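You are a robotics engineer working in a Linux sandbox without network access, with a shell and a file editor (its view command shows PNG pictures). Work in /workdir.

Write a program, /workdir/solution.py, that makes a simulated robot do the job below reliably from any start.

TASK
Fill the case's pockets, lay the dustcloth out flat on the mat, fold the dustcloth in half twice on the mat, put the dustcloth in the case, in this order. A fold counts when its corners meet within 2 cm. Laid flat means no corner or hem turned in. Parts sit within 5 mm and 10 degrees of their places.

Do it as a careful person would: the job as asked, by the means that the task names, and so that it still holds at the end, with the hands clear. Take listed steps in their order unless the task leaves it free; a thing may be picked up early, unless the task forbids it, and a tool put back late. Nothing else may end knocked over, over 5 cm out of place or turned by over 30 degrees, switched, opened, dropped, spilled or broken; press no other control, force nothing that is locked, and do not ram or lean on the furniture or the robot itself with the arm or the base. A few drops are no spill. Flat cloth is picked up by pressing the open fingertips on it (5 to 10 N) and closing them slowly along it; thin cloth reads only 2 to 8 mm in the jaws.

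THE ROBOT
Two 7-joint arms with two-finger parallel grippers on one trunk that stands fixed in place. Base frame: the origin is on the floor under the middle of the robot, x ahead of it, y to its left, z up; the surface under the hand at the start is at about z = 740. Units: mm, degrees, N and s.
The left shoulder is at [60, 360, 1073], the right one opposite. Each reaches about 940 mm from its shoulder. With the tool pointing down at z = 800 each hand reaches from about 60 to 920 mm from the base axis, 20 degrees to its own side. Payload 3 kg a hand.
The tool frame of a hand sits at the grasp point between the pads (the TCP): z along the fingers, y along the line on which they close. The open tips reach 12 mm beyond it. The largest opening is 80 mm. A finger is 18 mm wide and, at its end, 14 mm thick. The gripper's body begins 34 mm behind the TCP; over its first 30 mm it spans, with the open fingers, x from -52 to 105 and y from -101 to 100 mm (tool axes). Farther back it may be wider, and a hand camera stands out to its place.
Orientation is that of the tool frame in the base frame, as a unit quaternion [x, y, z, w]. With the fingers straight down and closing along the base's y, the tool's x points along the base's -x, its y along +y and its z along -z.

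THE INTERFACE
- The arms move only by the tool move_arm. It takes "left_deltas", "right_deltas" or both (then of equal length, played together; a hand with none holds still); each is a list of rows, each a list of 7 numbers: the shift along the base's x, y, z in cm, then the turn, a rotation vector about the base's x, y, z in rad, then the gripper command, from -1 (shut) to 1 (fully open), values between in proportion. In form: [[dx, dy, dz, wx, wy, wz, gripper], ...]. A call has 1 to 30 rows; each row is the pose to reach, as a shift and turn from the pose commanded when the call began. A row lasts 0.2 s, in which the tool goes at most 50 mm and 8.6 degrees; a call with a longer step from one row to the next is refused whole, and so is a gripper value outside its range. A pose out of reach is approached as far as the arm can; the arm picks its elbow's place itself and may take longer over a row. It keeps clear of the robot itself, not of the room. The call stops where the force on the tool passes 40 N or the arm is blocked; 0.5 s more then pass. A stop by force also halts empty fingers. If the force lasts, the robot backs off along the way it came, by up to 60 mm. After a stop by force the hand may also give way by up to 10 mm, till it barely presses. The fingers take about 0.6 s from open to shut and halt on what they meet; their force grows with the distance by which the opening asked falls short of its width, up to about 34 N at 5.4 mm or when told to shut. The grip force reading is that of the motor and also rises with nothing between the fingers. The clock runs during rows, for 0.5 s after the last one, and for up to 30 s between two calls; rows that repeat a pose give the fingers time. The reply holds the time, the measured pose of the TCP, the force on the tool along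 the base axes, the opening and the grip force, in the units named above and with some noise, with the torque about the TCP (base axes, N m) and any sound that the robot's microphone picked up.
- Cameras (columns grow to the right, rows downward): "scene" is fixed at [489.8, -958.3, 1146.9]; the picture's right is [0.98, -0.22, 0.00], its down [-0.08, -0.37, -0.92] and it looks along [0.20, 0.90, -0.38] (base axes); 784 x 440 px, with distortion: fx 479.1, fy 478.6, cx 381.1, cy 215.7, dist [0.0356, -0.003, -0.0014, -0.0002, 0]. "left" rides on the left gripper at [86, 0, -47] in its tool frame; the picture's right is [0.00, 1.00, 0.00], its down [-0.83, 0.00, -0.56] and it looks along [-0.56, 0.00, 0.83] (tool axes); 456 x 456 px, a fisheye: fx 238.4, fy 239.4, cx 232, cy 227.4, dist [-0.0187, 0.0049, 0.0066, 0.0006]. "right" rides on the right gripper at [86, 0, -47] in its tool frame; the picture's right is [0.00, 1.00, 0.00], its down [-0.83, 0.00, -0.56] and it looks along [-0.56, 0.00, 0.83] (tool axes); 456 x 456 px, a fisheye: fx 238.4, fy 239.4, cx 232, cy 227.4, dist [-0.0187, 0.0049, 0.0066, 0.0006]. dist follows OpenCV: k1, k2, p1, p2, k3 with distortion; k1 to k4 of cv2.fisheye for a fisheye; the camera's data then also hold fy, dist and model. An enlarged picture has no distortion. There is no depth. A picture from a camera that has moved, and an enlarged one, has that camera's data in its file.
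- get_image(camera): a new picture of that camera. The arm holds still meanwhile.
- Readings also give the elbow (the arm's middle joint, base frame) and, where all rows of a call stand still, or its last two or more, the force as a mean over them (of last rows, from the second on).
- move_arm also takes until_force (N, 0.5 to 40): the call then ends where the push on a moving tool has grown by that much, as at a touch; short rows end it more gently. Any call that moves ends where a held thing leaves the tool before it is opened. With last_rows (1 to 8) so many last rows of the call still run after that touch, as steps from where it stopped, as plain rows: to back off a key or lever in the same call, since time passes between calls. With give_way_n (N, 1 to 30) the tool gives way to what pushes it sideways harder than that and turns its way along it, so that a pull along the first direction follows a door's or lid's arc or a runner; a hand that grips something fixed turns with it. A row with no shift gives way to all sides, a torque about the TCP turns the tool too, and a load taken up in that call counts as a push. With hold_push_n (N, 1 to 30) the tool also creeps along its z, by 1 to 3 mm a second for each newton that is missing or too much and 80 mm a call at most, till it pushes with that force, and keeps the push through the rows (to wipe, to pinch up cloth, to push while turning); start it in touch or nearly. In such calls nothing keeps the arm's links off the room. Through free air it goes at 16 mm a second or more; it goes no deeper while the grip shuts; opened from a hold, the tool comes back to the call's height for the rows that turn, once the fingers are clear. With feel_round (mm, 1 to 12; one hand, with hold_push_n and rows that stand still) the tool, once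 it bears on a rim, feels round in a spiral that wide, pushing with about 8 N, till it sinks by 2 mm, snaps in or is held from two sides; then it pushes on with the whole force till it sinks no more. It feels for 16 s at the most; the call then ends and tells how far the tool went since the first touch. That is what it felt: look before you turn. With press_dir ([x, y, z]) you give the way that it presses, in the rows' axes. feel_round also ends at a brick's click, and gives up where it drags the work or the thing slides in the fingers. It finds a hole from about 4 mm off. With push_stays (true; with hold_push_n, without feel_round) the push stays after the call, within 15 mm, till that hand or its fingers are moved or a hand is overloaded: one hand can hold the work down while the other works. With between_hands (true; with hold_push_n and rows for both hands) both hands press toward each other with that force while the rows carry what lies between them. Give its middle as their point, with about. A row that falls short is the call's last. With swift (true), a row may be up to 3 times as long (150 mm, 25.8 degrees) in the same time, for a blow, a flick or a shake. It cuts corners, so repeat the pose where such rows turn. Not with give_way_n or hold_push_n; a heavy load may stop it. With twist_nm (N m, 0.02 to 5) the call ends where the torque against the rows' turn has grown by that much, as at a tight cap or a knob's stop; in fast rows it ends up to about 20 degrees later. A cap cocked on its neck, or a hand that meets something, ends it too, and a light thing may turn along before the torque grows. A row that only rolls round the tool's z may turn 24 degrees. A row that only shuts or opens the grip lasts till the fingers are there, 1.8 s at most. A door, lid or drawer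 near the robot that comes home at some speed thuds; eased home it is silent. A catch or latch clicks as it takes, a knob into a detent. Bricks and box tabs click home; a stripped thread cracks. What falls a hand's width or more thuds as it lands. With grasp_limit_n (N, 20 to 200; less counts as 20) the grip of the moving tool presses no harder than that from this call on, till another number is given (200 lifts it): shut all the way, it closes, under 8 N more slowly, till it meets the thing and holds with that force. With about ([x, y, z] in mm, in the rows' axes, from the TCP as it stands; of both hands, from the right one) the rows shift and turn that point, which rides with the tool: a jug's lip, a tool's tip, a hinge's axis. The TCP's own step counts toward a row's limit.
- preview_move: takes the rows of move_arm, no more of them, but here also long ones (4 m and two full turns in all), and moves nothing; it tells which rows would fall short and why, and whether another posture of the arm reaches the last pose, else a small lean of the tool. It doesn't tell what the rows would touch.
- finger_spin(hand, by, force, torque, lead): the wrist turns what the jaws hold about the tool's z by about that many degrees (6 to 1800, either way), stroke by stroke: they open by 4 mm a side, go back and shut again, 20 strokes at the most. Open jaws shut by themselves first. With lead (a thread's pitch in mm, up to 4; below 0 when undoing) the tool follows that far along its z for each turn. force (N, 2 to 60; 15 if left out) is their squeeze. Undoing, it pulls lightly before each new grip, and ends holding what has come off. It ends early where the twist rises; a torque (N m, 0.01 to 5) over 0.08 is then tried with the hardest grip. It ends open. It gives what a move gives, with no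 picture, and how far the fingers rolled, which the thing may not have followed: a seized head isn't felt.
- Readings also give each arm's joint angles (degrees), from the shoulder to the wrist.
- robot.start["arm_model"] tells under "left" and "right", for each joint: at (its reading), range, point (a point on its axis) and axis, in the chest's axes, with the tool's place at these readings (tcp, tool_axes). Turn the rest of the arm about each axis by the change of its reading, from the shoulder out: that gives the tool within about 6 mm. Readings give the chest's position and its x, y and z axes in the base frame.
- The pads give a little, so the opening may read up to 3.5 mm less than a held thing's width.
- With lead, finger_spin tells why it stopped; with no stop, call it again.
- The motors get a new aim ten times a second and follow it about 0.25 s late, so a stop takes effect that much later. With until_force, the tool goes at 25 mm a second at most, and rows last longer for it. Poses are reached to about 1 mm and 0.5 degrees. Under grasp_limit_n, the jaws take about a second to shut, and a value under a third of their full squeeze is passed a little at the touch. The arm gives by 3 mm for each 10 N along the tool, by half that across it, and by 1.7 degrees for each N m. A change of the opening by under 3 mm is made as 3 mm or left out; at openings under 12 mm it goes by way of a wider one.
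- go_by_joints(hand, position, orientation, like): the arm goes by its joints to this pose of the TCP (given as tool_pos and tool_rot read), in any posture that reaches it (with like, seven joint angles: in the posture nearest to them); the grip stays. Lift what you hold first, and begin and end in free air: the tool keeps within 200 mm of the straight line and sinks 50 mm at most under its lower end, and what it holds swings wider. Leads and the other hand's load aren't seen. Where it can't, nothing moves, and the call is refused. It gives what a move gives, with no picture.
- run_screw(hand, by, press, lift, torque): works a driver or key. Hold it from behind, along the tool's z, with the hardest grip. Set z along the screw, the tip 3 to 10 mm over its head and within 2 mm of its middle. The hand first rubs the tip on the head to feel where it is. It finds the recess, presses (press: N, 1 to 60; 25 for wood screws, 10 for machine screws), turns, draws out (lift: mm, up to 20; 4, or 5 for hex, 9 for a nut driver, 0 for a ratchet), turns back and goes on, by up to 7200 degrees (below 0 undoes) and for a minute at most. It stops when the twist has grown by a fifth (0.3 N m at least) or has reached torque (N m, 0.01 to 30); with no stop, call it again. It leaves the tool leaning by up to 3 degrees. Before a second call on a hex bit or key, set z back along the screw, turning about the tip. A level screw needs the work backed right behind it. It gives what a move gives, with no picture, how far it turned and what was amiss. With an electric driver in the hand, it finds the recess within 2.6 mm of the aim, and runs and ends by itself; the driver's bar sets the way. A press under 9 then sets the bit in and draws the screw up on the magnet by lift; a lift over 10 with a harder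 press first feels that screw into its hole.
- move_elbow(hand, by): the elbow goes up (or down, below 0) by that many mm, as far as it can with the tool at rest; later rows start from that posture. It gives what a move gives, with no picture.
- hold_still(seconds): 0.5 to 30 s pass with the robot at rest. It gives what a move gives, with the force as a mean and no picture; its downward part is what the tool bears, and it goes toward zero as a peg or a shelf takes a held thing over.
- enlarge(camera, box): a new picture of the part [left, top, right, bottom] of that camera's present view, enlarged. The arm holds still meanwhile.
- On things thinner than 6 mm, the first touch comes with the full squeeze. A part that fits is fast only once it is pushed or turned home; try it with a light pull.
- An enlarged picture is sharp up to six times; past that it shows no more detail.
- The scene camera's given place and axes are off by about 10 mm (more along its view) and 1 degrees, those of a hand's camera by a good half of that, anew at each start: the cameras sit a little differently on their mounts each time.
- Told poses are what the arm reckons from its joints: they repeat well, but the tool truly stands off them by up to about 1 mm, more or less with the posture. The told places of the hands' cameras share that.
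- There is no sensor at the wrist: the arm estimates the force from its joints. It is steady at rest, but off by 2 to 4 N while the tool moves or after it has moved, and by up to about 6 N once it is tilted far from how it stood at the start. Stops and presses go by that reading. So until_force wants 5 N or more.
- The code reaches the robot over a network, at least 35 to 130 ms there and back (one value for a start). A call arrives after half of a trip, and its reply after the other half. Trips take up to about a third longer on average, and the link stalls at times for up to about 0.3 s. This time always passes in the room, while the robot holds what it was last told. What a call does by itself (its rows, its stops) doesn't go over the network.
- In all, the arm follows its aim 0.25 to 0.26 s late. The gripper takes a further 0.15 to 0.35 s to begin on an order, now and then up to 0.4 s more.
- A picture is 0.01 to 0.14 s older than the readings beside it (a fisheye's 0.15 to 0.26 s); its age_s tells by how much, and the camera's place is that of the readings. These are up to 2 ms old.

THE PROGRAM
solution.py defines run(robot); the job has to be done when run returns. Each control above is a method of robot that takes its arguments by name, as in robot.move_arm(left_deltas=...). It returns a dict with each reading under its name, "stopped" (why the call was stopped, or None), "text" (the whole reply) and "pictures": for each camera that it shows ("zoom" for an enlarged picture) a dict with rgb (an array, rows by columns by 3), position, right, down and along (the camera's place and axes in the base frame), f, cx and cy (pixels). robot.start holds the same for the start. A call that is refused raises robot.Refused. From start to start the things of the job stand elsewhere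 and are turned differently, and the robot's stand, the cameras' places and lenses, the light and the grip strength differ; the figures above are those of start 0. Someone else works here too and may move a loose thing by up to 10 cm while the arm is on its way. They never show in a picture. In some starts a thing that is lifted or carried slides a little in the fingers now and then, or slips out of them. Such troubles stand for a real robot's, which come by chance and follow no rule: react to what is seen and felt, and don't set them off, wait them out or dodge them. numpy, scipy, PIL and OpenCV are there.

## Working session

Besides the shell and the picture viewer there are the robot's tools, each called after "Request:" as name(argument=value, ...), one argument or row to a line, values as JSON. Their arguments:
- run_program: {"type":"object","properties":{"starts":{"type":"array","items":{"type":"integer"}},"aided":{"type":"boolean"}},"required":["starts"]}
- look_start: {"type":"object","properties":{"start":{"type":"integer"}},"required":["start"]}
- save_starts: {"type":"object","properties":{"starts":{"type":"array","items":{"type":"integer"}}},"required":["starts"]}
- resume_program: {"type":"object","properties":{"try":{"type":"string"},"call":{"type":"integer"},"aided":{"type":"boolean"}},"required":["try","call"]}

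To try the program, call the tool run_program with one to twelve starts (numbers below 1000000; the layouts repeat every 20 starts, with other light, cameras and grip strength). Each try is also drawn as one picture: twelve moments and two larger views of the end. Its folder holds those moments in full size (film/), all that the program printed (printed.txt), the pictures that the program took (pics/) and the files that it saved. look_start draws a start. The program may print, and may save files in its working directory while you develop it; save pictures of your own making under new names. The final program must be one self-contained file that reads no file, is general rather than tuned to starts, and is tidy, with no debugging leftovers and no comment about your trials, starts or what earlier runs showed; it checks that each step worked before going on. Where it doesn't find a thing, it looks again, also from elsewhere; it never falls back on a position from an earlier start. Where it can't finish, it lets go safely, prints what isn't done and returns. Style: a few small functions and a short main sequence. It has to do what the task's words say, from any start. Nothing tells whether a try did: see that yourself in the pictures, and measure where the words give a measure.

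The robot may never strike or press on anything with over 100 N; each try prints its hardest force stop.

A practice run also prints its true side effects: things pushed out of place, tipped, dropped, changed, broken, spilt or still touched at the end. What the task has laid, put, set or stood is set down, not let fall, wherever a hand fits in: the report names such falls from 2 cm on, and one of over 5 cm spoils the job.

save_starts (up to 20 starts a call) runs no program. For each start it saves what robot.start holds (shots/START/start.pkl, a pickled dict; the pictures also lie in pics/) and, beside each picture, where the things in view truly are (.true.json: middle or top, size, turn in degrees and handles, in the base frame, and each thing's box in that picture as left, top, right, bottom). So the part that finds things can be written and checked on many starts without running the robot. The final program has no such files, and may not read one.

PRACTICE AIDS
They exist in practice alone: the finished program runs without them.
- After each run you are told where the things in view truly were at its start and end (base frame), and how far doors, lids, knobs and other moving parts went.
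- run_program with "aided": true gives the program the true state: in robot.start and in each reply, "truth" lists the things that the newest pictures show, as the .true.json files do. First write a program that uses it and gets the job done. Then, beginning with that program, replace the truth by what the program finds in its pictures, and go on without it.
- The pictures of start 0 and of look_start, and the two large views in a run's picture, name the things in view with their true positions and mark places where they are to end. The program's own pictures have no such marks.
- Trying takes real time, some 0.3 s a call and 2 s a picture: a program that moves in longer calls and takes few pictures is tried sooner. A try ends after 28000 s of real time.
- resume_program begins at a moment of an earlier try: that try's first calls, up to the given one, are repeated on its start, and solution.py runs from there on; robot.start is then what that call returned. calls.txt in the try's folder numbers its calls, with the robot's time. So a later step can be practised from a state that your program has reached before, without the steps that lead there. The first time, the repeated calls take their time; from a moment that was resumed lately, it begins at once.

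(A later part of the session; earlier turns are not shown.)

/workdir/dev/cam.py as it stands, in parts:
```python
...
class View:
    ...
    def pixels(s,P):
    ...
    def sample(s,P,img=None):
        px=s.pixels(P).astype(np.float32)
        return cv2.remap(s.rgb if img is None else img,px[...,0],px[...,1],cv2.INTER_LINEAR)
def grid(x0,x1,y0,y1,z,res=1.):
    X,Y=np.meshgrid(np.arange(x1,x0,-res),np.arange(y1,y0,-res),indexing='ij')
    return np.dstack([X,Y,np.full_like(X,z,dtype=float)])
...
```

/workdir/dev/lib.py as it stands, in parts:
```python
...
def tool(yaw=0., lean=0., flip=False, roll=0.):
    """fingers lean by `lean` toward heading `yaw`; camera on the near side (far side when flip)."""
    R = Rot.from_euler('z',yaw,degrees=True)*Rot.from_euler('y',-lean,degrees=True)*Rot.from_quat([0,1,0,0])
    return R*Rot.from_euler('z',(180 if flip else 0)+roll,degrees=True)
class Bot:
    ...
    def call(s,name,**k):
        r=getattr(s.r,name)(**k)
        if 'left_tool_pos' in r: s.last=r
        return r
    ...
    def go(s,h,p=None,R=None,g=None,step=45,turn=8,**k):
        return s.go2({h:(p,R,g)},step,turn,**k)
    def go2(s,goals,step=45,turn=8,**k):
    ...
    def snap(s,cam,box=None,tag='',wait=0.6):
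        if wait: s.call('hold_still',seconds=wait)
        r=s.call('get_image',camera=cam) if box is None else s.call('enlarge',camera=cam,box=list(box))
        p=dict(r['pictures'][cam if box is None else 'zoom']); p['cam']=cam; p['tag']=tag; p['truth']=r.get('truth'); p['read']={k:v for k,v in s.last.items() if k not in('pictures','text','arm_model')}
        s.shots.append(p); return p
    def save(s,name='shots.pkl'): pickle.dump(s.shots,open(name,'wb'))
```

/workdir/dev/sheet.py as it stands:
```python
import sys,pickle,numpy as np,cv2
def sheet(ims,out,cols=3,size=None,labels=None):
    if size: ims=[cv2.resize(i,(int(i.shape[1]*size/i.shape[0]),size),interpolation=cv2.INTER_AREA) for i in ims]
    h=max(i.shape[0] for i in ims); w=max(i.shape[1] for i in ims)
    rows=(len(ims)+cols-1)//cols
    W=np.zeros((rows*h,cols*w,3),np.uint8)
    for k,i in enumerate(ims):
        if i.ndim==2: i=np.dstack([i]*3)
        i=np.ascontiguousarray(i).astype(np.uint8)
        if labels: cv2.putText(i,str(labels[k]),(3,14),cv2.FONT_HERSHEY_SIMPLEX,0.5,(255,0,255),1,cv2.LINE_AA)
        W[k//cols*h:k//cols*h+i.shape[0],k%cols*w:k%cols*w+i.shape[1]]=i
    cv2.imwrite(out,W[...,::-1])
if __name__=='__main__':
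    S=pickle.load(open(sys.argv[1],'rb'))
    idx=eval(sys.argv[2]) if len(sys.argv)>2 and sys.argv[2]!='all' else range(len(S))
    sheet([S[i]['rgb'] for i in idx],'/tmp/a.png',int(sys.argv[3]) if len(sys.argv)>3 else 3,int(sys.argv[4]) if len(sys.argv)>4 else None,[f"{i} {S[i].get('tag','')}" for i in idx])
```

View /tmp/a.png

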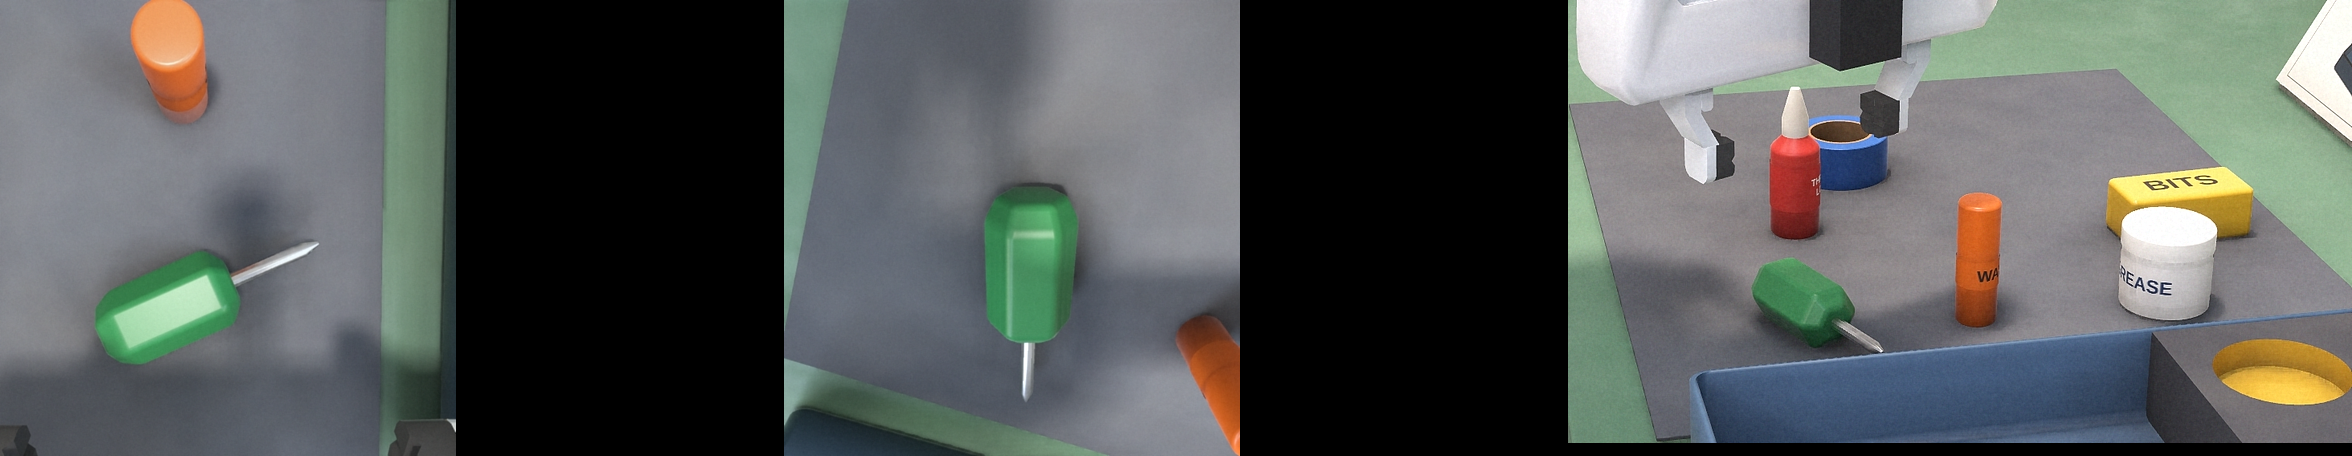

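```bash
cd /workdir
cat > solution.py <<'EOF'
import sys; sys.path.insert(0,'/workdir/dev')
from lib import *
import time
def cloth(p):
    for t in p['truth'] or []:
        if t['name']=='dustcloth': return t
def run(robot):
    b=Bot(robot,True); t0=time.time()
    c=[t for t in robot.start['truth'] if t['name']=='dustcloth'][0]
    P=np.array(c['own_corners'][3]); mid=np.array(c['centre']); d=(mid-P)[:2]; d/=np.linalg.norm(d)
    tgt=np.r_[P[:2]+d*18,790]
    R=tool(0,0)
    b.go('left',tgt+[0,0,50],R,-0.1); b.go('left',tgt); b.snap('left',tag='over')
    b.go('left',tgt-[0,0,30])
    r=b.go('left',tgt-[0,0,48],until_force=6); b.snap('left',tag='touch',wait=0)
    r=b.call('move_arm',left_deltas=[[0,0,0,0,0,0,float(g)] for g in np.r_[np.linspace(-0.1,-1,10),-1,-1]],hold_push_n=7); b.grip['left']=-1; print(r['text'],time.time()-t0)
    b.snap('left',tag='pinched',wait=0)
    b.go('left',tgt+[0,0,60],step=20); b.snap('left',tag='lift'); print(time.time()-t0)
    b.go2({'left':([620,250,1280],R,None),'right':([500,-250,1100],None,None)},step=30)
    print(cloth(b.snap('scene',wait=1.5)),time.time()-t0)
    b.snap('left',tag='hang')
    b.go('right',[560,-50,1080],tool(90,60)); b.snap('right');print(time.time()-t0)
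    b.go('right',[600,0,1000],tool(90,90,roll=0)); b.snap('right'); print(cloth(b.snap('scene')))
    b.save()
EOF
```

```text
(no output)
```

Request:
run_program(
  starts=[0],
  aided=true,
)

```text
start 0: the program ran to its end; ended at 28 s after 25 calls; force stops 0; side effects: dust cloth is still touched; picture: runs/005_start0/film.png
truly, at the start (base frame, mm): grease pot middle [825.0, -180.0, 763.0], turned -66.0 degrees; thread lock bottle middle [665.0, -59.0, 782.0], turned 81.0 degrees; tape roll middle [706.0, 16.0, 754.0], turned 122.0 degrees; wax stick middle [729.0, -178.0, 773.0], turned 35.0 degrees; bit box middle [864.0, -99.0, 756.0], turned 4.0 degrees; short screwdriver middle [653.0, -189.0, 756.0], turned -157.0 degrees; dustcloth middle [688.0, 324.0, 758.0], its own corners [[596.0, 329.0, 741.0], [684.0, 242.0, 741.0], [751.0, 237.0, 741.0], [733.0, 454.0, 741.0]], 28% lying open; mat top [745.0, -50.0, 742.0], turned -90.0 degrees; case top [676.0, -410.0, 744.0], turned -90.0 degrees; blue kit case middle [750.0, -410.0, 763.0], turned -90.0 degrees
truly, at the end (base frame, mm): grease pot middle [825.0, -180.0, 763.0], turned -66.0 degrees; thread lock bottle middle [665.0, -59.0, 782.0], turned 81.0 degrees; tape roll middle [706.0, 16.0, 754.0], turned 122.0 degrees; wax stick middle [729.0, -178.0, 773.0], turned 35.0 degrees; bit box middle [864.0, -99.0, 756.0], turned 4.0 degrees; short screwdriver middle [653.0, -189.0, 756.0], turned -157.0 degrees; dustcloth middle [601.0, 249.0, 1113.0], its own corners [[595.0, 234.0, 1008.0], [588.0, 196.0, 939.0], [683.0, 208.0, 1060.0], [629.0, 257.0, 1185.0]], 13% lying open; mat top [745.0, -50.0, 742.0], turned -90.0 degrees; case top [676.0, -410.0,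 744.0], turned -90.0 degrees
.1 12.5] None F [-0.3, 0.2, 1.1] w 35.8 J [-4.9, 48.1, -1.9, 95.8, 2.6, 35.9, -8.3] stopped in row 1 (left hand): the force on the tool changed by as much as was asked; the commanded pose now lies on the row's line, as far along as the tool got
time: 9.8
left_tool_pos: [728.4, 436.4, 754.5]
left_tool_rot: [0.001, 1.0, -0.002, 0.002]
left_contact_force: [0.8, 0.8, 6.6]
left_mean force: [0.17, 0.63, 6.36]
left_ft_torque: [-0.06, 0.21, -0.04]
left_width: 2.2
left_grasp_force: 21.0
left_joint angles: [-4.9, 48.2, -1.8, 95.6, 2.6, 36.0, -8.4]
left_elbow: [349.1, 387.0, 1222.0]
right_tool_pos: [583.1, -206.2, 1012.3]
right_tool_rot: [0.0, 1.0, 0.0, 0.0]
right_contact_force: [-1.2, -0.6, 0.0]
right_mean force: [-1.21, -0.59, 0.07]
right_ft_torque: [0.03, -0.06, -0.08]
right_width: 80.1
right_grasp_force: 0.0
right_joint angles: [11.3, 3.4, 5.2, 123.5, -0.4, 53.2, 16.7]
right_elbow: [157.2, -333.1, 1383.8]
left joints allow a turn about the tool's z of: [230.0, -150.0]
chest position: [-0.1, -0.0, 1072.8]
chest axes: [[1.0, 0.0, 0.0002], [0.0, 1.0, 0.0001], [-0.0002, -0.0001, 1.0]] 13.543471574783325
go left t 11.3 [725.7 437.6 845.8] err [-1.4  0.6 -4.2] None F [-0.7, 1.4, -0.1] w 2.2 J [-4.7, 37.4, -2.2, 99.0, 2.2, 43.7, -8.1] None
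20.26862382888794
go left t 16.5 [ 620.4  249.6 1279.6] err [ 0.4 -0.4 -0.4] 0.1 F [-0.4, -0.3, -1.0] w 2.2 J [7.4, 4.1, 4.0, 82.6, -0.3, 93.4, 11.3] None
go right t 16.5 [ 499.9 -249.6 1100.3] err [-0.1  0.4  0.3] None F [-0.4, 1.1, 0.1] w 80.1 J [10.2, -17.6, 3.6, 133.2, 1.2, 64.3, 13.1] None
{'name': 'dustcloth', 'centre': [600.0, 248.0, 1113.0], 'corners': [[678.0, 205.0, 1059.0], [686.0, 289.0, 1045.0], [523.0, 315.0, 1038.0], [548.0, 199.0, 966.0]], 'top_z': 1280.0, 'own_corners': [[595.0, 234.0, 1007.0], [590.0, 195.0, 939.0], [678.0, 205.0, 1059.0], [629.0, 258.0, 1185.0]], 'lies_open': 0.13} 30.9904568195343
go right t 23.1 [ 559.6  -50.5 1080.3] err [-0.4 -0.5  0.3] 0.2 F [1.1, -1.5, -1.0] w 80.1 J [37.3, 1.9, -17.8, 125.5, 75.5, 58.1, -118.0] None
40.88841152191162
go right t 25.8 [6.012e+02 1.000e-01 9.999e+02] err [ 1.2  0.1 -0.1] 0.4 F [0.2, -1.5, -1.3] w 80.1 J [29.9, 26.1, -13.8, 116.8, 107.3, 83.9, -142.5] None
{'name': 'dustcloth', 'centre': [601.0, 249.0, 1113.0], 'corners': [[683.0, 208.0, 1060.0], [684.0, 291.0, 1045.0], [533.0, 323.0, 1037.0], [547.0, 204.0, 966.0]], 'top_z': 1280.0, 'own_corners': [[595.0, 234.0, 1008.0], [588.0, 196.0, 939.0], [683.0, 208.0, 1060.0], [629.0, 257.0, 1185.0]], 'lies_open': 0.13}
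```

```bash
cd /workdir && python3 dev/sheet.py runs/005_start0/shots.pkl "[0,1,2,3,5,6,7]" 4; cp /tmp/a.png /tmp/b.png;  python3 dev/sheet.py runs/005_start0/shots.pkl "[4,8]" 2
```

```text
(no output)
```

View /tmp/b.png

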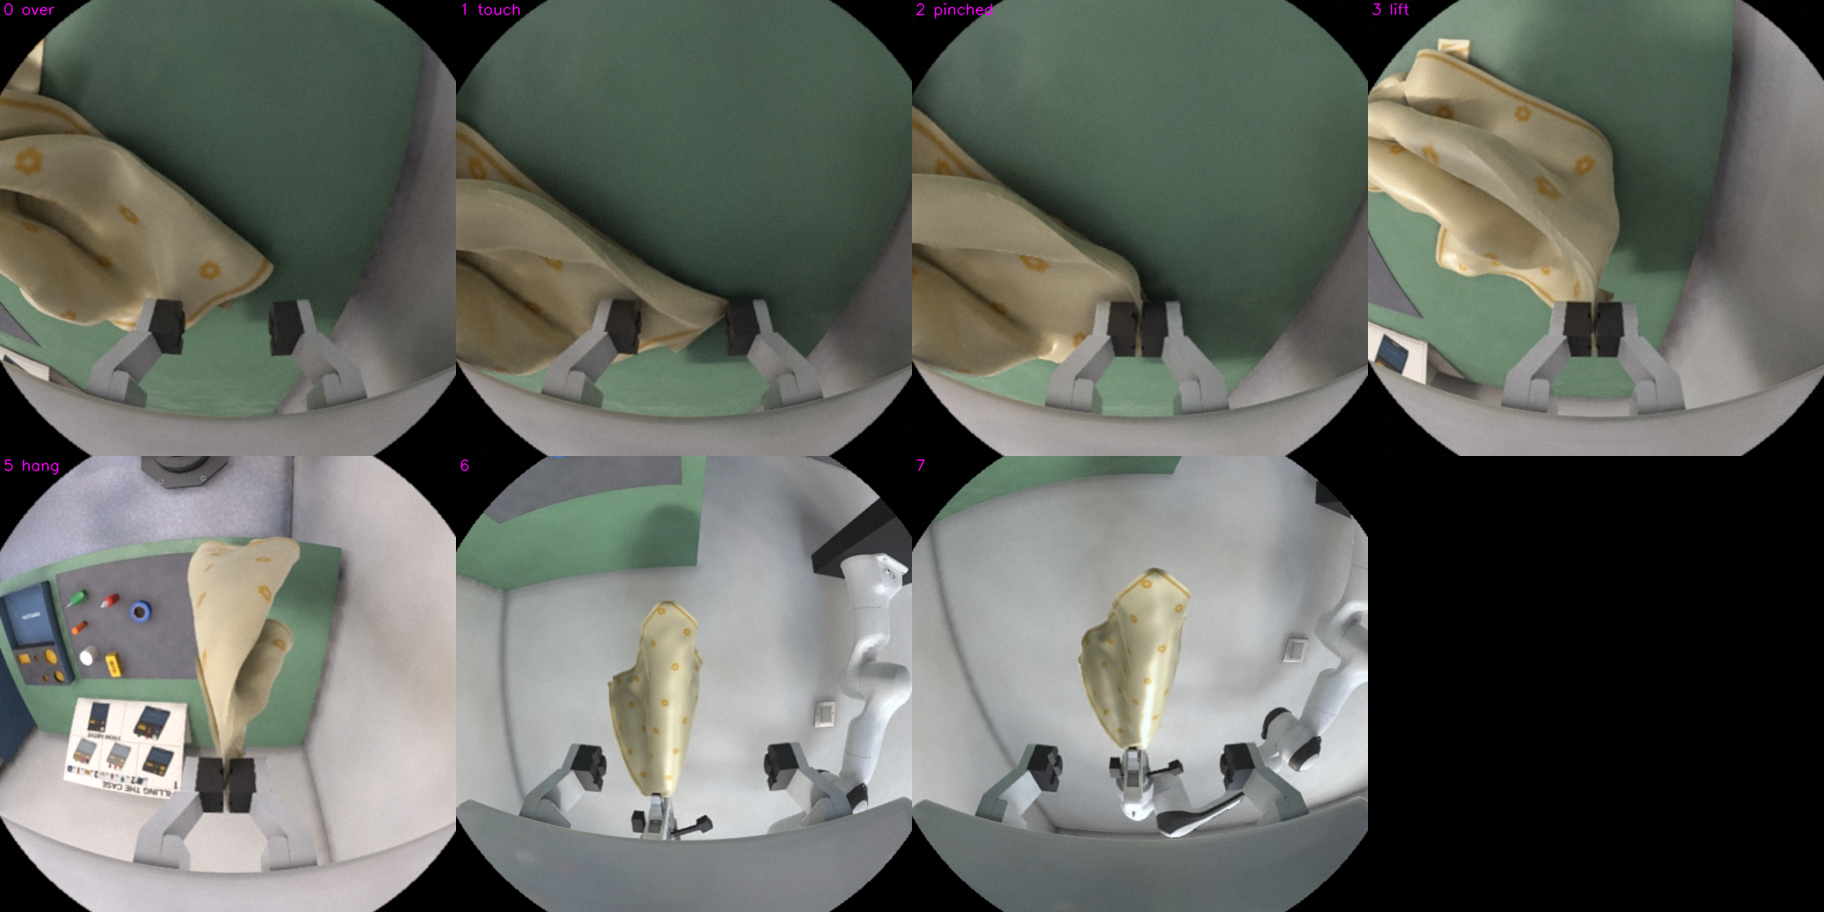

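```bash
cd /workdir && cat > /tmp/t.py <<'EOF'
import sys,pickle,json; sys.path.insert(0,'/workdir/dev')
from cam import *
from sheet import sheet
S=pickle.load(open('/workdir/runs/004_start0/shots.pkl','rb'))
m=np.load('/tmp/m0.npy')
P=[(812,-331.7,28.5),(812,-404,11.7),(893,-398.2,14.5),(890.3,-480,4),(885.5,-326.5,24.5)]
out=[]
for i in (11,13,9):
    v=View(S[i],m); im=cv2.resize(v.rgb,None,fx=1.5,fy=1.5,interpolation=cv2.INTER_CUBIC)
    a=np.linspace(0,2*np.pi,40)
    for x,y,r in P:
        for z,c in ((786,(255,0,0)),(776,(0,255,0)),(766,(0,0,255)),(756,(0,255,255))):
            for p in v.pixels(np.c_[x+r*np.cos(a),y+r*np.sin(a),0*a+z]): cv2.circle(im,tuple(np.round((p+.5)*1.5-.5).astype(int)),1,c,-1)
    for z,c in ((786,(255,0,0)),(776,(0,255,0)),(766,(0,0,255))):
        q=v.pixels([[812+sx*18.5,-481.5+sy*36.5,z] for sx,sy in((1,1),(1,-1),(-1,-1),(-1,1))]); cv2.polylines(im,[np.round(q*1.5).astype(int)],True,c,1)
    out.append(im)
sheet(out,'/tmp/a.png')
ims=[]
for s in range(20):
    d=pickle.load(open(f'/workdir/shots/{s}/start.pkl','rb'))
    v=View(d['pictures']['right']); ims.append(v.sample(grid(480,1020,-620,480,745,3)))
sheet(ims,'/tmp/b.png',4,labels=list(range(20)))
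EOF
python3 /tmp/t.py
```

```text
(no output)
```

View /tmp/a.png

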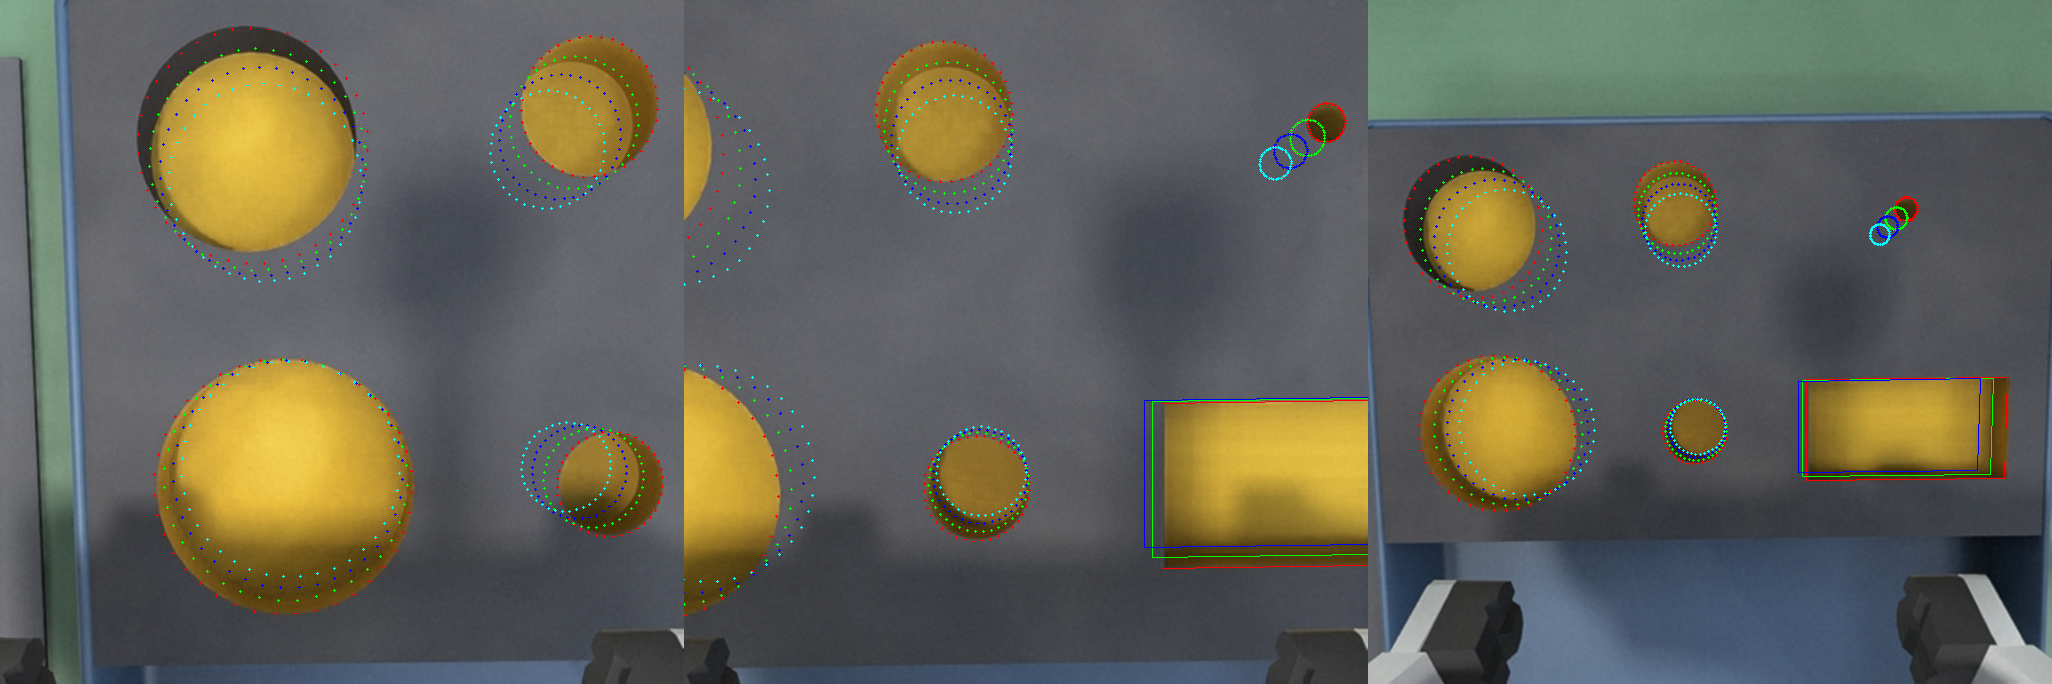

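View /tmp/b.png

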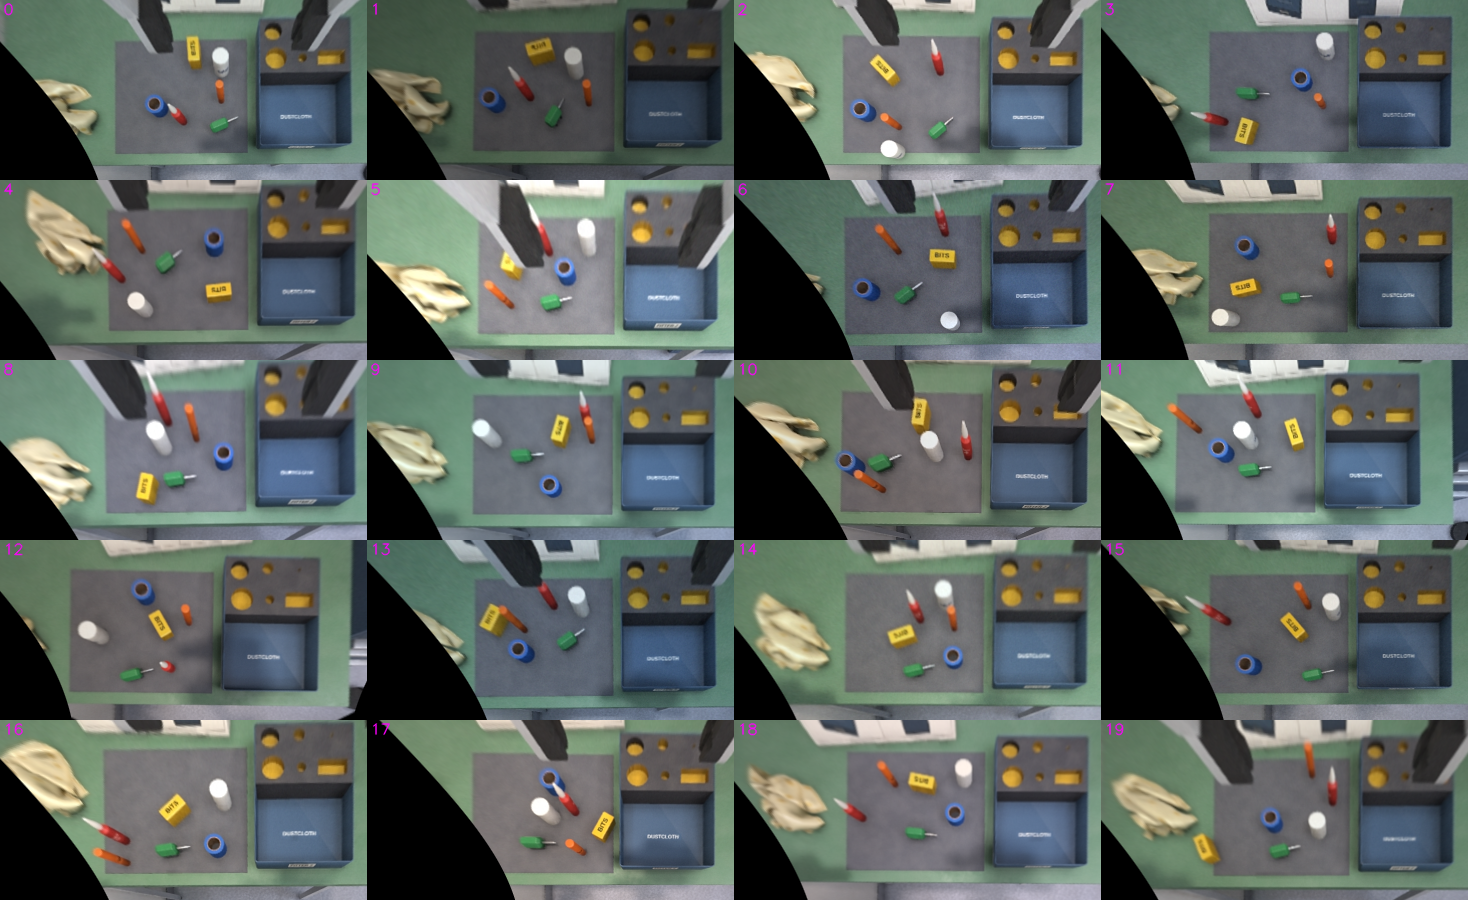

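```bash
mkdir -p /workdir/dev/src && cd /workdir
cat > dev/src/10_core.py <<'EOF'
"""Fill the kit case's pockets, spread the dustcloth, fold it twice and stow it in the case.

Lengths are in mm and angles in degrees, in the robot's base frame. A hand's attitude is (facing, lean, roll):
the compass direction of its camera side, how far the fingers lean that way, and their sideways lean.
"""
from dataclasses import dataclass

import cv2
import numpy as np
from scipy.optimize import least_squares
from scipy.spatial.transform import Rotation

UP = np.array([0.0, 0.0, 1.0])
LENS = np.array([86.0, 0.0, -47.0])
GAZE = np.array([-0.37, 0.0, 0.93])
FULL_OPENING = 80.0


class Trouble(Exception):
    """A step has failed in a way that the program cannot mend."""


# ---------------------------------------------------------------- geometry

def vec(*parts):
    return np.hstack(parts).astype(float)


def norm(v):
    return np.linalg.norm(v, axis=-1)


def unit(v):
    return v / np.maximum(norm(v), 1e-9)[..., None]


def heading(angle):
    return np.stack([np.cos(np.radians(angle)), np.sin(np.radians(angle)), np.zeros_like(angle)], -1)


def bearing(v):
    return np.degrees(np.arctan2(v[..., 1], v[..., 0]))


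def wrap(angle, period=360):
    return (angle + period / 2) % period - period / 2


def turn(yaw, pitch=0.0, roll=0.0):
    return Rotation.from_euler("ZYX", [yaw, pitch, roll], degrees=True)


def tool_turn(attitude):
    return turn(attitude[0], -attitude[1], 180 + attitude[2])


def lattice(xs, ys, zs):
    return np.stack(np.meshgrid(xs, ys, zs, indexing="ij"), -1).reshape(-1, 3).astype(float)


def disc(radius):
    return cv2.getStructuringElement(cv2.MORPH_ELLIPSE, (2 * radius + 1, 2 * radius + 1))


@dataclass
class Pose:
    at: np.ndarray
    rot: Rotation

    def __call__(self, points):
        return self.rot.apply(points) + self.at

    def __mul__(self, other):
        return Pose(self(other.at), self.rot * other.rot)

    def inverse(self):
        return Pose(-self.rot.inv().apply(self.at), self.rot.inv())

    @property
    def yaw(self):
        return bearing(self.rot.apply([1, 0, 0]))


class Plan:
    """A level raster about a point, for pictures and heights as seen from straight above."""

    def __init__(self, centre, half_x, half_y, cell):
        self.origin, self.cell = vec(centre[0] + half_x, centre[1] + half_y, centre[2]), cell
        self.shape = int(2 * half_x / cell), int(2 * half_y / cell)

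    def world(self, px):
        px = np.asarray(px, float)
        return self.origin - self.cell * np.stack([px[..., 1], px[..., 0], 0 * px[..., 0]], -1)

    def pixels(self, points):
        return (self.origin - np.asarray(points))[..., 1::-1] / self.cell

    @property
    def points(self):
        return self.world(np.dstack(np.indices(self.shape)[::-1]))


# ---------------------------------------------------------------- cameras

class View:
    """A picture with its camera; mount is the camera's true offset (shift, rotation vector) from its told place."""

    def __init__(self, picture, mount):
        self.rgb = np.ascontiguousarray(picture["rgb"])
        self.focal = vec(picture["f"], picture.get("fy", picture["f"]))
        self.centre = vec(picture["cx"], picture["cy"])
        self.dist = np.array(picture["dist"], float) if picture.get("model") == "fisheye" else None
        axes = np.array([picture["right"], picture["down"], picture["along"]], float).T
        self.told = Pose(vec(picture["position"]), Rotation.from_matrix(axes))
        self.remount(mount)

    def remount(self, mount):
        pose = self.told * Pose(mount[:3], Rotation.from_rotvec(mount[3:]))
        self.at, self.axes = pose.at, pose.rot.as_matrix()

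    def pixels(self, points):
        seen = (np.asarray(points, float) - self.at) @ self.axes
        across, depth = seen[..., :2], seen[..., 2]
        if self.dist is None:
            return across / np.maximum(depth, 1e-3)[..., None] * self.focal + self.centre
        angle = np.minimum(np.arctan2(norm(across), depth), 1.4)
        radius = angle * np.polyval(vec(self.dist[::-1], 1), angle ** 2)
        return unit(across) * radius[..., None] * self.focal + self.centre

    def own_rays(self, px):
        flat = ((np.asarray(px, float) - self.centre) / self.focal).reshape(-1, 1, 2)
        if self.dist is not None:
            flat = cv2.fisheye.undistortPoints(flat, np.eye(3), self.dist)
        return unit(np.c_[flat.reshape(-1, 2), np.ones(len(flat))])

    def rays(self, px):
        return self.own_rays(px) @ self.axes.T

    def on_level(self, px, z):
        rays = self.rays(px)
        return self.at + rays * ((z - self.at[2]) / np.minimum(rays[:, 2:], -1e-3))

    def sample(self, points, image=None):
        px = self.pixels(points).astype(np.float32)
        return cv2.remap(self.rgb if image is None else image, px[..., 0], px[..., 1], cv2.INTER_LINEAR)

    def clear(self, points):
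        """Which points are in the picture and not behind the camera's own hand, if that is open."""
        ray = unit((np.asarray(points, float) - self.at) @ self.axes)
        px = self.pixels(points)
        down = np.degrees(np.arctan2(ray[..., 1], ray[..., 2]))
        inside = np.all((px > 2) & (px < vec(self.rgb.shape[1::-1]) - 3), -1)
        return inside & (ray[..., 2] > 0.57) & ((down < 9) | ((down < 31) & (np.abs(ray[..., 0]) < 0.23)))


def fit_mount(views, plan):
    """The camera offset that makes rays to the same features meet best, or None if too few features match."""
    sift, found = cv2.SIFT_create(contrastThreshold=0.015, enable_precise_upscale=True), []
    for view in views:
        grey = cv2.cvtColor(view.sample(plan.points), cv2.COLOR_RGB2GRAY)
        keys, codes = sift.detectAndCompute(grey, cv2.erode(view.clear(plan.points).astype(np.uint8), disc(4)))
        if len(keys) > 1:
            places = plan.world([key.pt for key in keys])
            found.append((view, view.own_rays(view.pixels(places)), places, codes))
    pairs = []
    for i, (one, rays, places, codes) in enumerate(found):
        for other, other_rays, other_places, other_codes in found[:i]:
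            same = [(a.queryIdx, a.trainIdx) for a, b in cv2.BFMatcher().knnMatch(codes, other_codes, k=2)
                    if a.distance < 0.75 * b.distance and norm(places[a.queryIdx] - other_places[a.trainIdx]) < 60]
            if same:
                pairs.append((one, rays[np.array(same)[:, 0]], other, other_rays[np.array(same)[:, 1]]))

    def gaps(mount):
        for view in views:
            view.remount(mount)
        normals = [np.cross(a @ one.axes.T, b @ other.axes.T) for one, a, other, b in pairs]
        return vec(*[n @ (pair[0].at - pair[2].at) / np.maximum(norm(n), 0.02) for n, pair in zip(normals, pairs)],
                   mount / [20, 20, 20, 0.04, 0.04, 0.04])

    mount = np.zeros(6)
    for scale in (3, 1, 0.4):
        mount = least_squares(gaps, mount, loss="cauchy", f_scale=scale, x_scale=[1, 1, 1, .005, .005, .005]).x
    return mount if np.sum(np.abs(gaps(mount)) < 1) > 60 else None


# ---------------------------------------------------------------- arms

class Hand:
    """One arm with its gripper and camera. A waypoint is (x, y, z, facing, lean, roll, opening)."""

    def __init__(self, rig, name, side):
        self.rig, self.name, self.side = rig, name, side
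        self.shoulder = vec(rig.readings["chest position"]) + [60, 360 * side, 0]
        self.opening, self.mount = FULL_OPENING, np.zeros(6)

    def reading(self, what):
        return np.array(self.rig.readings[f"{self.name}_{what}"], float)

    @property
    def pose(self):
        return Pose(self.reading("tool_pos"), Rotation.from_quat(self.reading("tool_rot")))

    @property
    def here(self):
        yaw, pitch, roll = self.pose.rot.as_euler("ZYX", degrees=True)
        return self.waypoint(self.pose.at, (yaw, -pitch, wrap(roll - 180)))

    def wrist_middle(self, at):
        """The facing at which the last joint is in the middle of its range."""
        return bearing(vec(at) - self.shoulder) + 135 * self.side

    def waypoint(self, at, attitude, opening=None):
        middle = self.wrist_middle(at)
        return vec(at, middle + wrap(attitude[0] - middle), attitude[1:], self.opening if opening is None else opening)

    def reaches(self, at, attitude, stretch=700):
        along = tool_turn(attitude).apply(UP)
        flange = at - 207 * along - self.shoulder
        wrist = np.hypot(flange @ along, norm(np.cross(flange, along)) - 88)
        return wrist < stretch and abs(wrap(attitude[0] - self.wrist_middle(at))) < 150

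    def toward(self, at=None, attitude=None, opening=None):
        here = self.here
        return self.waypoint(here[:3] if at is None else at, here[3:6] if attitude is None else attitude, opening)

    def go(self, at=None, attitude=None, opening=None, **options):
        return self.rig.move({self: [self.toward(at, attitude, opening)]}, **options)

    def gazing(self, target, distance, attitude):
        """The waypoint from which the camera sees the target well clear of the fingers."""
        return self.waypoint(target - tool_turn(attitude).apply(LENS + distance * GAZE), attitude)

    def look(self, box=None):
        if not self.rig.rested:
            self.rig.rest(0.5)
        if box is None:
            return View(self.rig.robot.get_image(camera=self.name)["pictures"][self.name], self.mount)
        return View(self.rig.robot.enlarge(camera=self.name, box=[int(b) for b in box])["pictures"]["zoom"], self.mount)


class Rig:
    """The robot with its latest readings."""

    def __init__(self, robot):
        self.robot, self.readings, self.rested = robot, robot.start, False
        self.left, self.right = Hand(self, "left", 1), Hand(self, "right", -1)
        self.hands = self.left, self.right

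    def rest(self, seconds):
        self.readings, self.rested = self.robot.hold_still(seconds=seconds), True

    def play(self, rows, **options):
        """Runs the hands through their waypoints, one a row; tells whether nothing stopped them."""
        deltas = {}
        for hand, points in rows.items():
            pose = hand.pose
            deltas[hand.name + "_deltas"] = [
                vec((p[:3] - pose.at) / 10, (tool_turn(p[3:6]) * pose.rot.inv()).as_rotvec(),
                    np.clip(2 * p[6] / FULL_OPENING - 1, -1, 1)).tolist() for p in points]
            hand.opening = points[-1][6]
        self.readings, self.rested = self.robot.move_arm(**deltas, **options), False
        return not self.readings["stopped"]

    def move(self, paths, speed=40.0, spin=7.0, **options):
        """Moves the hands together along paths with equally many waypoints, at speed mm and spin degrees a row."""
        corners = np.array([[hand.here, *path] for hand, path in paths.items()]).swapaxes(0, 1)
        rows = []
        for start, end in zip(corners, corners[1:]):
            way = end - start
            swing = np.hypot(np.abs(way[:, 3]) + np.abs(way[:, 5]), way[:, 4])
            count = int(np.ceil(max(norm(way[:, :3]).max() / speed, swing.max() / spin, 1)))
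            rows += [start + way * k / count for k in range(1, count + 1)]
        for chunk in np.array_split(np.array(rows), -(-len(rows) // 30)):
            if not self.play(dict(zip(paths, chunk.swapaxes(0, 1))), **options):
                return False
        return True
EOF
cat > dev/debug.py <<'EOF'


# ======== DEV RECORDER
import pickle as _pk, time as _time
class _Rec:
    def __init__(s, robot):
        s._r = robot; s.start = robot.start; s.Refused = robot.Refused; s.shots = []; s.last = robot.start; s.n = 0; s.tag = ''; s.truth = robot.start.get('truth')
    def __getattr__(s, name):
        f = getattr(s._r, name)
        def g(**k):
            r = f(**k); s.n += 1
            if 'left_tool_pos' in r: s.last = r
            if r.get('truth'): s.truth = r['truth']
            if r.get('stopped'): print('   [stop]', s.n, r['stopped'][:110])
            if 'sound' in r.get('text', '') or 'short' in r.get('text', ''): print('   [text]', s.n, [l for l in r['text'].split('\n') if 'sound' in l or 'short' in l])
            for c, p in r.get('pictures', {}).items():
                p = dict(p); p['cam'] = k.get('camera'); p['tag'] = f'c{s.n} {s.tag}'; p['truth'] = r.get('truth'); p['call'] = s.n
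                p['read'] = {a: b for a, b in s.last.items() if a not in ('pictures', 'text', 'arm_model', 'truth')}
                p['mount'] = getattr(_RIG[0], k.get('camera'), None).mount.copy() if _RIG and k.get('camera') in ('left', 'right') else None
                s.shots.append(p)
            return r
        return g
_RIG = []
_rig_init = Rig.__init__
def _init(self, robot):
    _rig_init(self, robot); _RIG[:] = [self]
Rig.__init__ = _init
def say(*a):
    r = _RIG[0].robot
    print(f"[{r.n} t{r.last['time']}]", *[np.round(x, 1) if isinstance(x, (np.ndarray, float)) else x for x in a], flush=True)
def truth(name):
    for t in _RIG[0].robot.truth or []:
        if t['name'] == name: return t
np.set_printoptions(suppress=True, linewidth=200)
def _wrap(fn):
    def run(robot):
        rec = _Rec(robot); t0 = _time.time()
        try: fn(rec)
        finally:
            _pk.dump(rec.shots, open('shots.pkl', 'wb')); print('real', round(_time.time() - t0), 'cpu', round(_time.process_time()))
    return run
EOF
cat > dev/build.py <<'EOF'
import sys,glob,re
src=''.join(open(f).read().rstrip('\n')+'\n\n\n' for f in sorted(glob.glob('/workdir/dev/src/*.py'))).rstrip('\n')+'\n'
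open('/workdir/dev/sol.py','w').write(src+'\n\nif "say" not in globals():\n    def say(*a): pass\n')
if len(sys.argv)>1 and sys.argv[1]=='final':
    src=re.sub(r'^ *say\(.*\n','',src,flags=re.M)
else:
    src+=open('/workdir/dev/debug.py').read()
    if len(sys.argv)>1: src+='\n'+open(sys.argv[1]).read()
    src+='\nrun = _wrap(run)\n'
compile(src,'solution.py','exec')
open('/workdir/solution.py','w').write(src)
EOF
cat > dev/x1.py <<'EOF'
def run(robot):
    rig=Rig(robot); L,R=rig.hands
    mat=vec(truth('mat')['top']); case=mat+[5,-360,44]
    rig.move({R:[R.waypoint(vec(600,-230,1100),(180,0,0))],L:[L.waypoint(vec(600,230,1100),(180,0,0))]})
    robot.tag='first'; R.look(); L.look()
    for f,l,d in ((180,10,260),(110,30,260),(90,-5,260),(5,0,260),(0,35,220)):
        rig.move({R:[R.gazing(case+[0,0,-20],d,(-f,l,0))],L:[L.gazing(mat+[0,250,20],d+20,(f,l,0))]})
        robot.tag='cal'; R.look(); L.look()
        say(R.here,R.reading('joint angles'),L.here,L.reading('joint angles'))
    rig.move({R:[R.gazing(mat,330,(0,20,0))],L:[L.waypoint(vec(500,450,1050),(90,0,0))]})
    robot.tag='mat'; R.look()
    say(R.here,R.reading('joint angles'))
EOF
python3 dev/build.py dev/x1.py
```

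```text
(no output)
```

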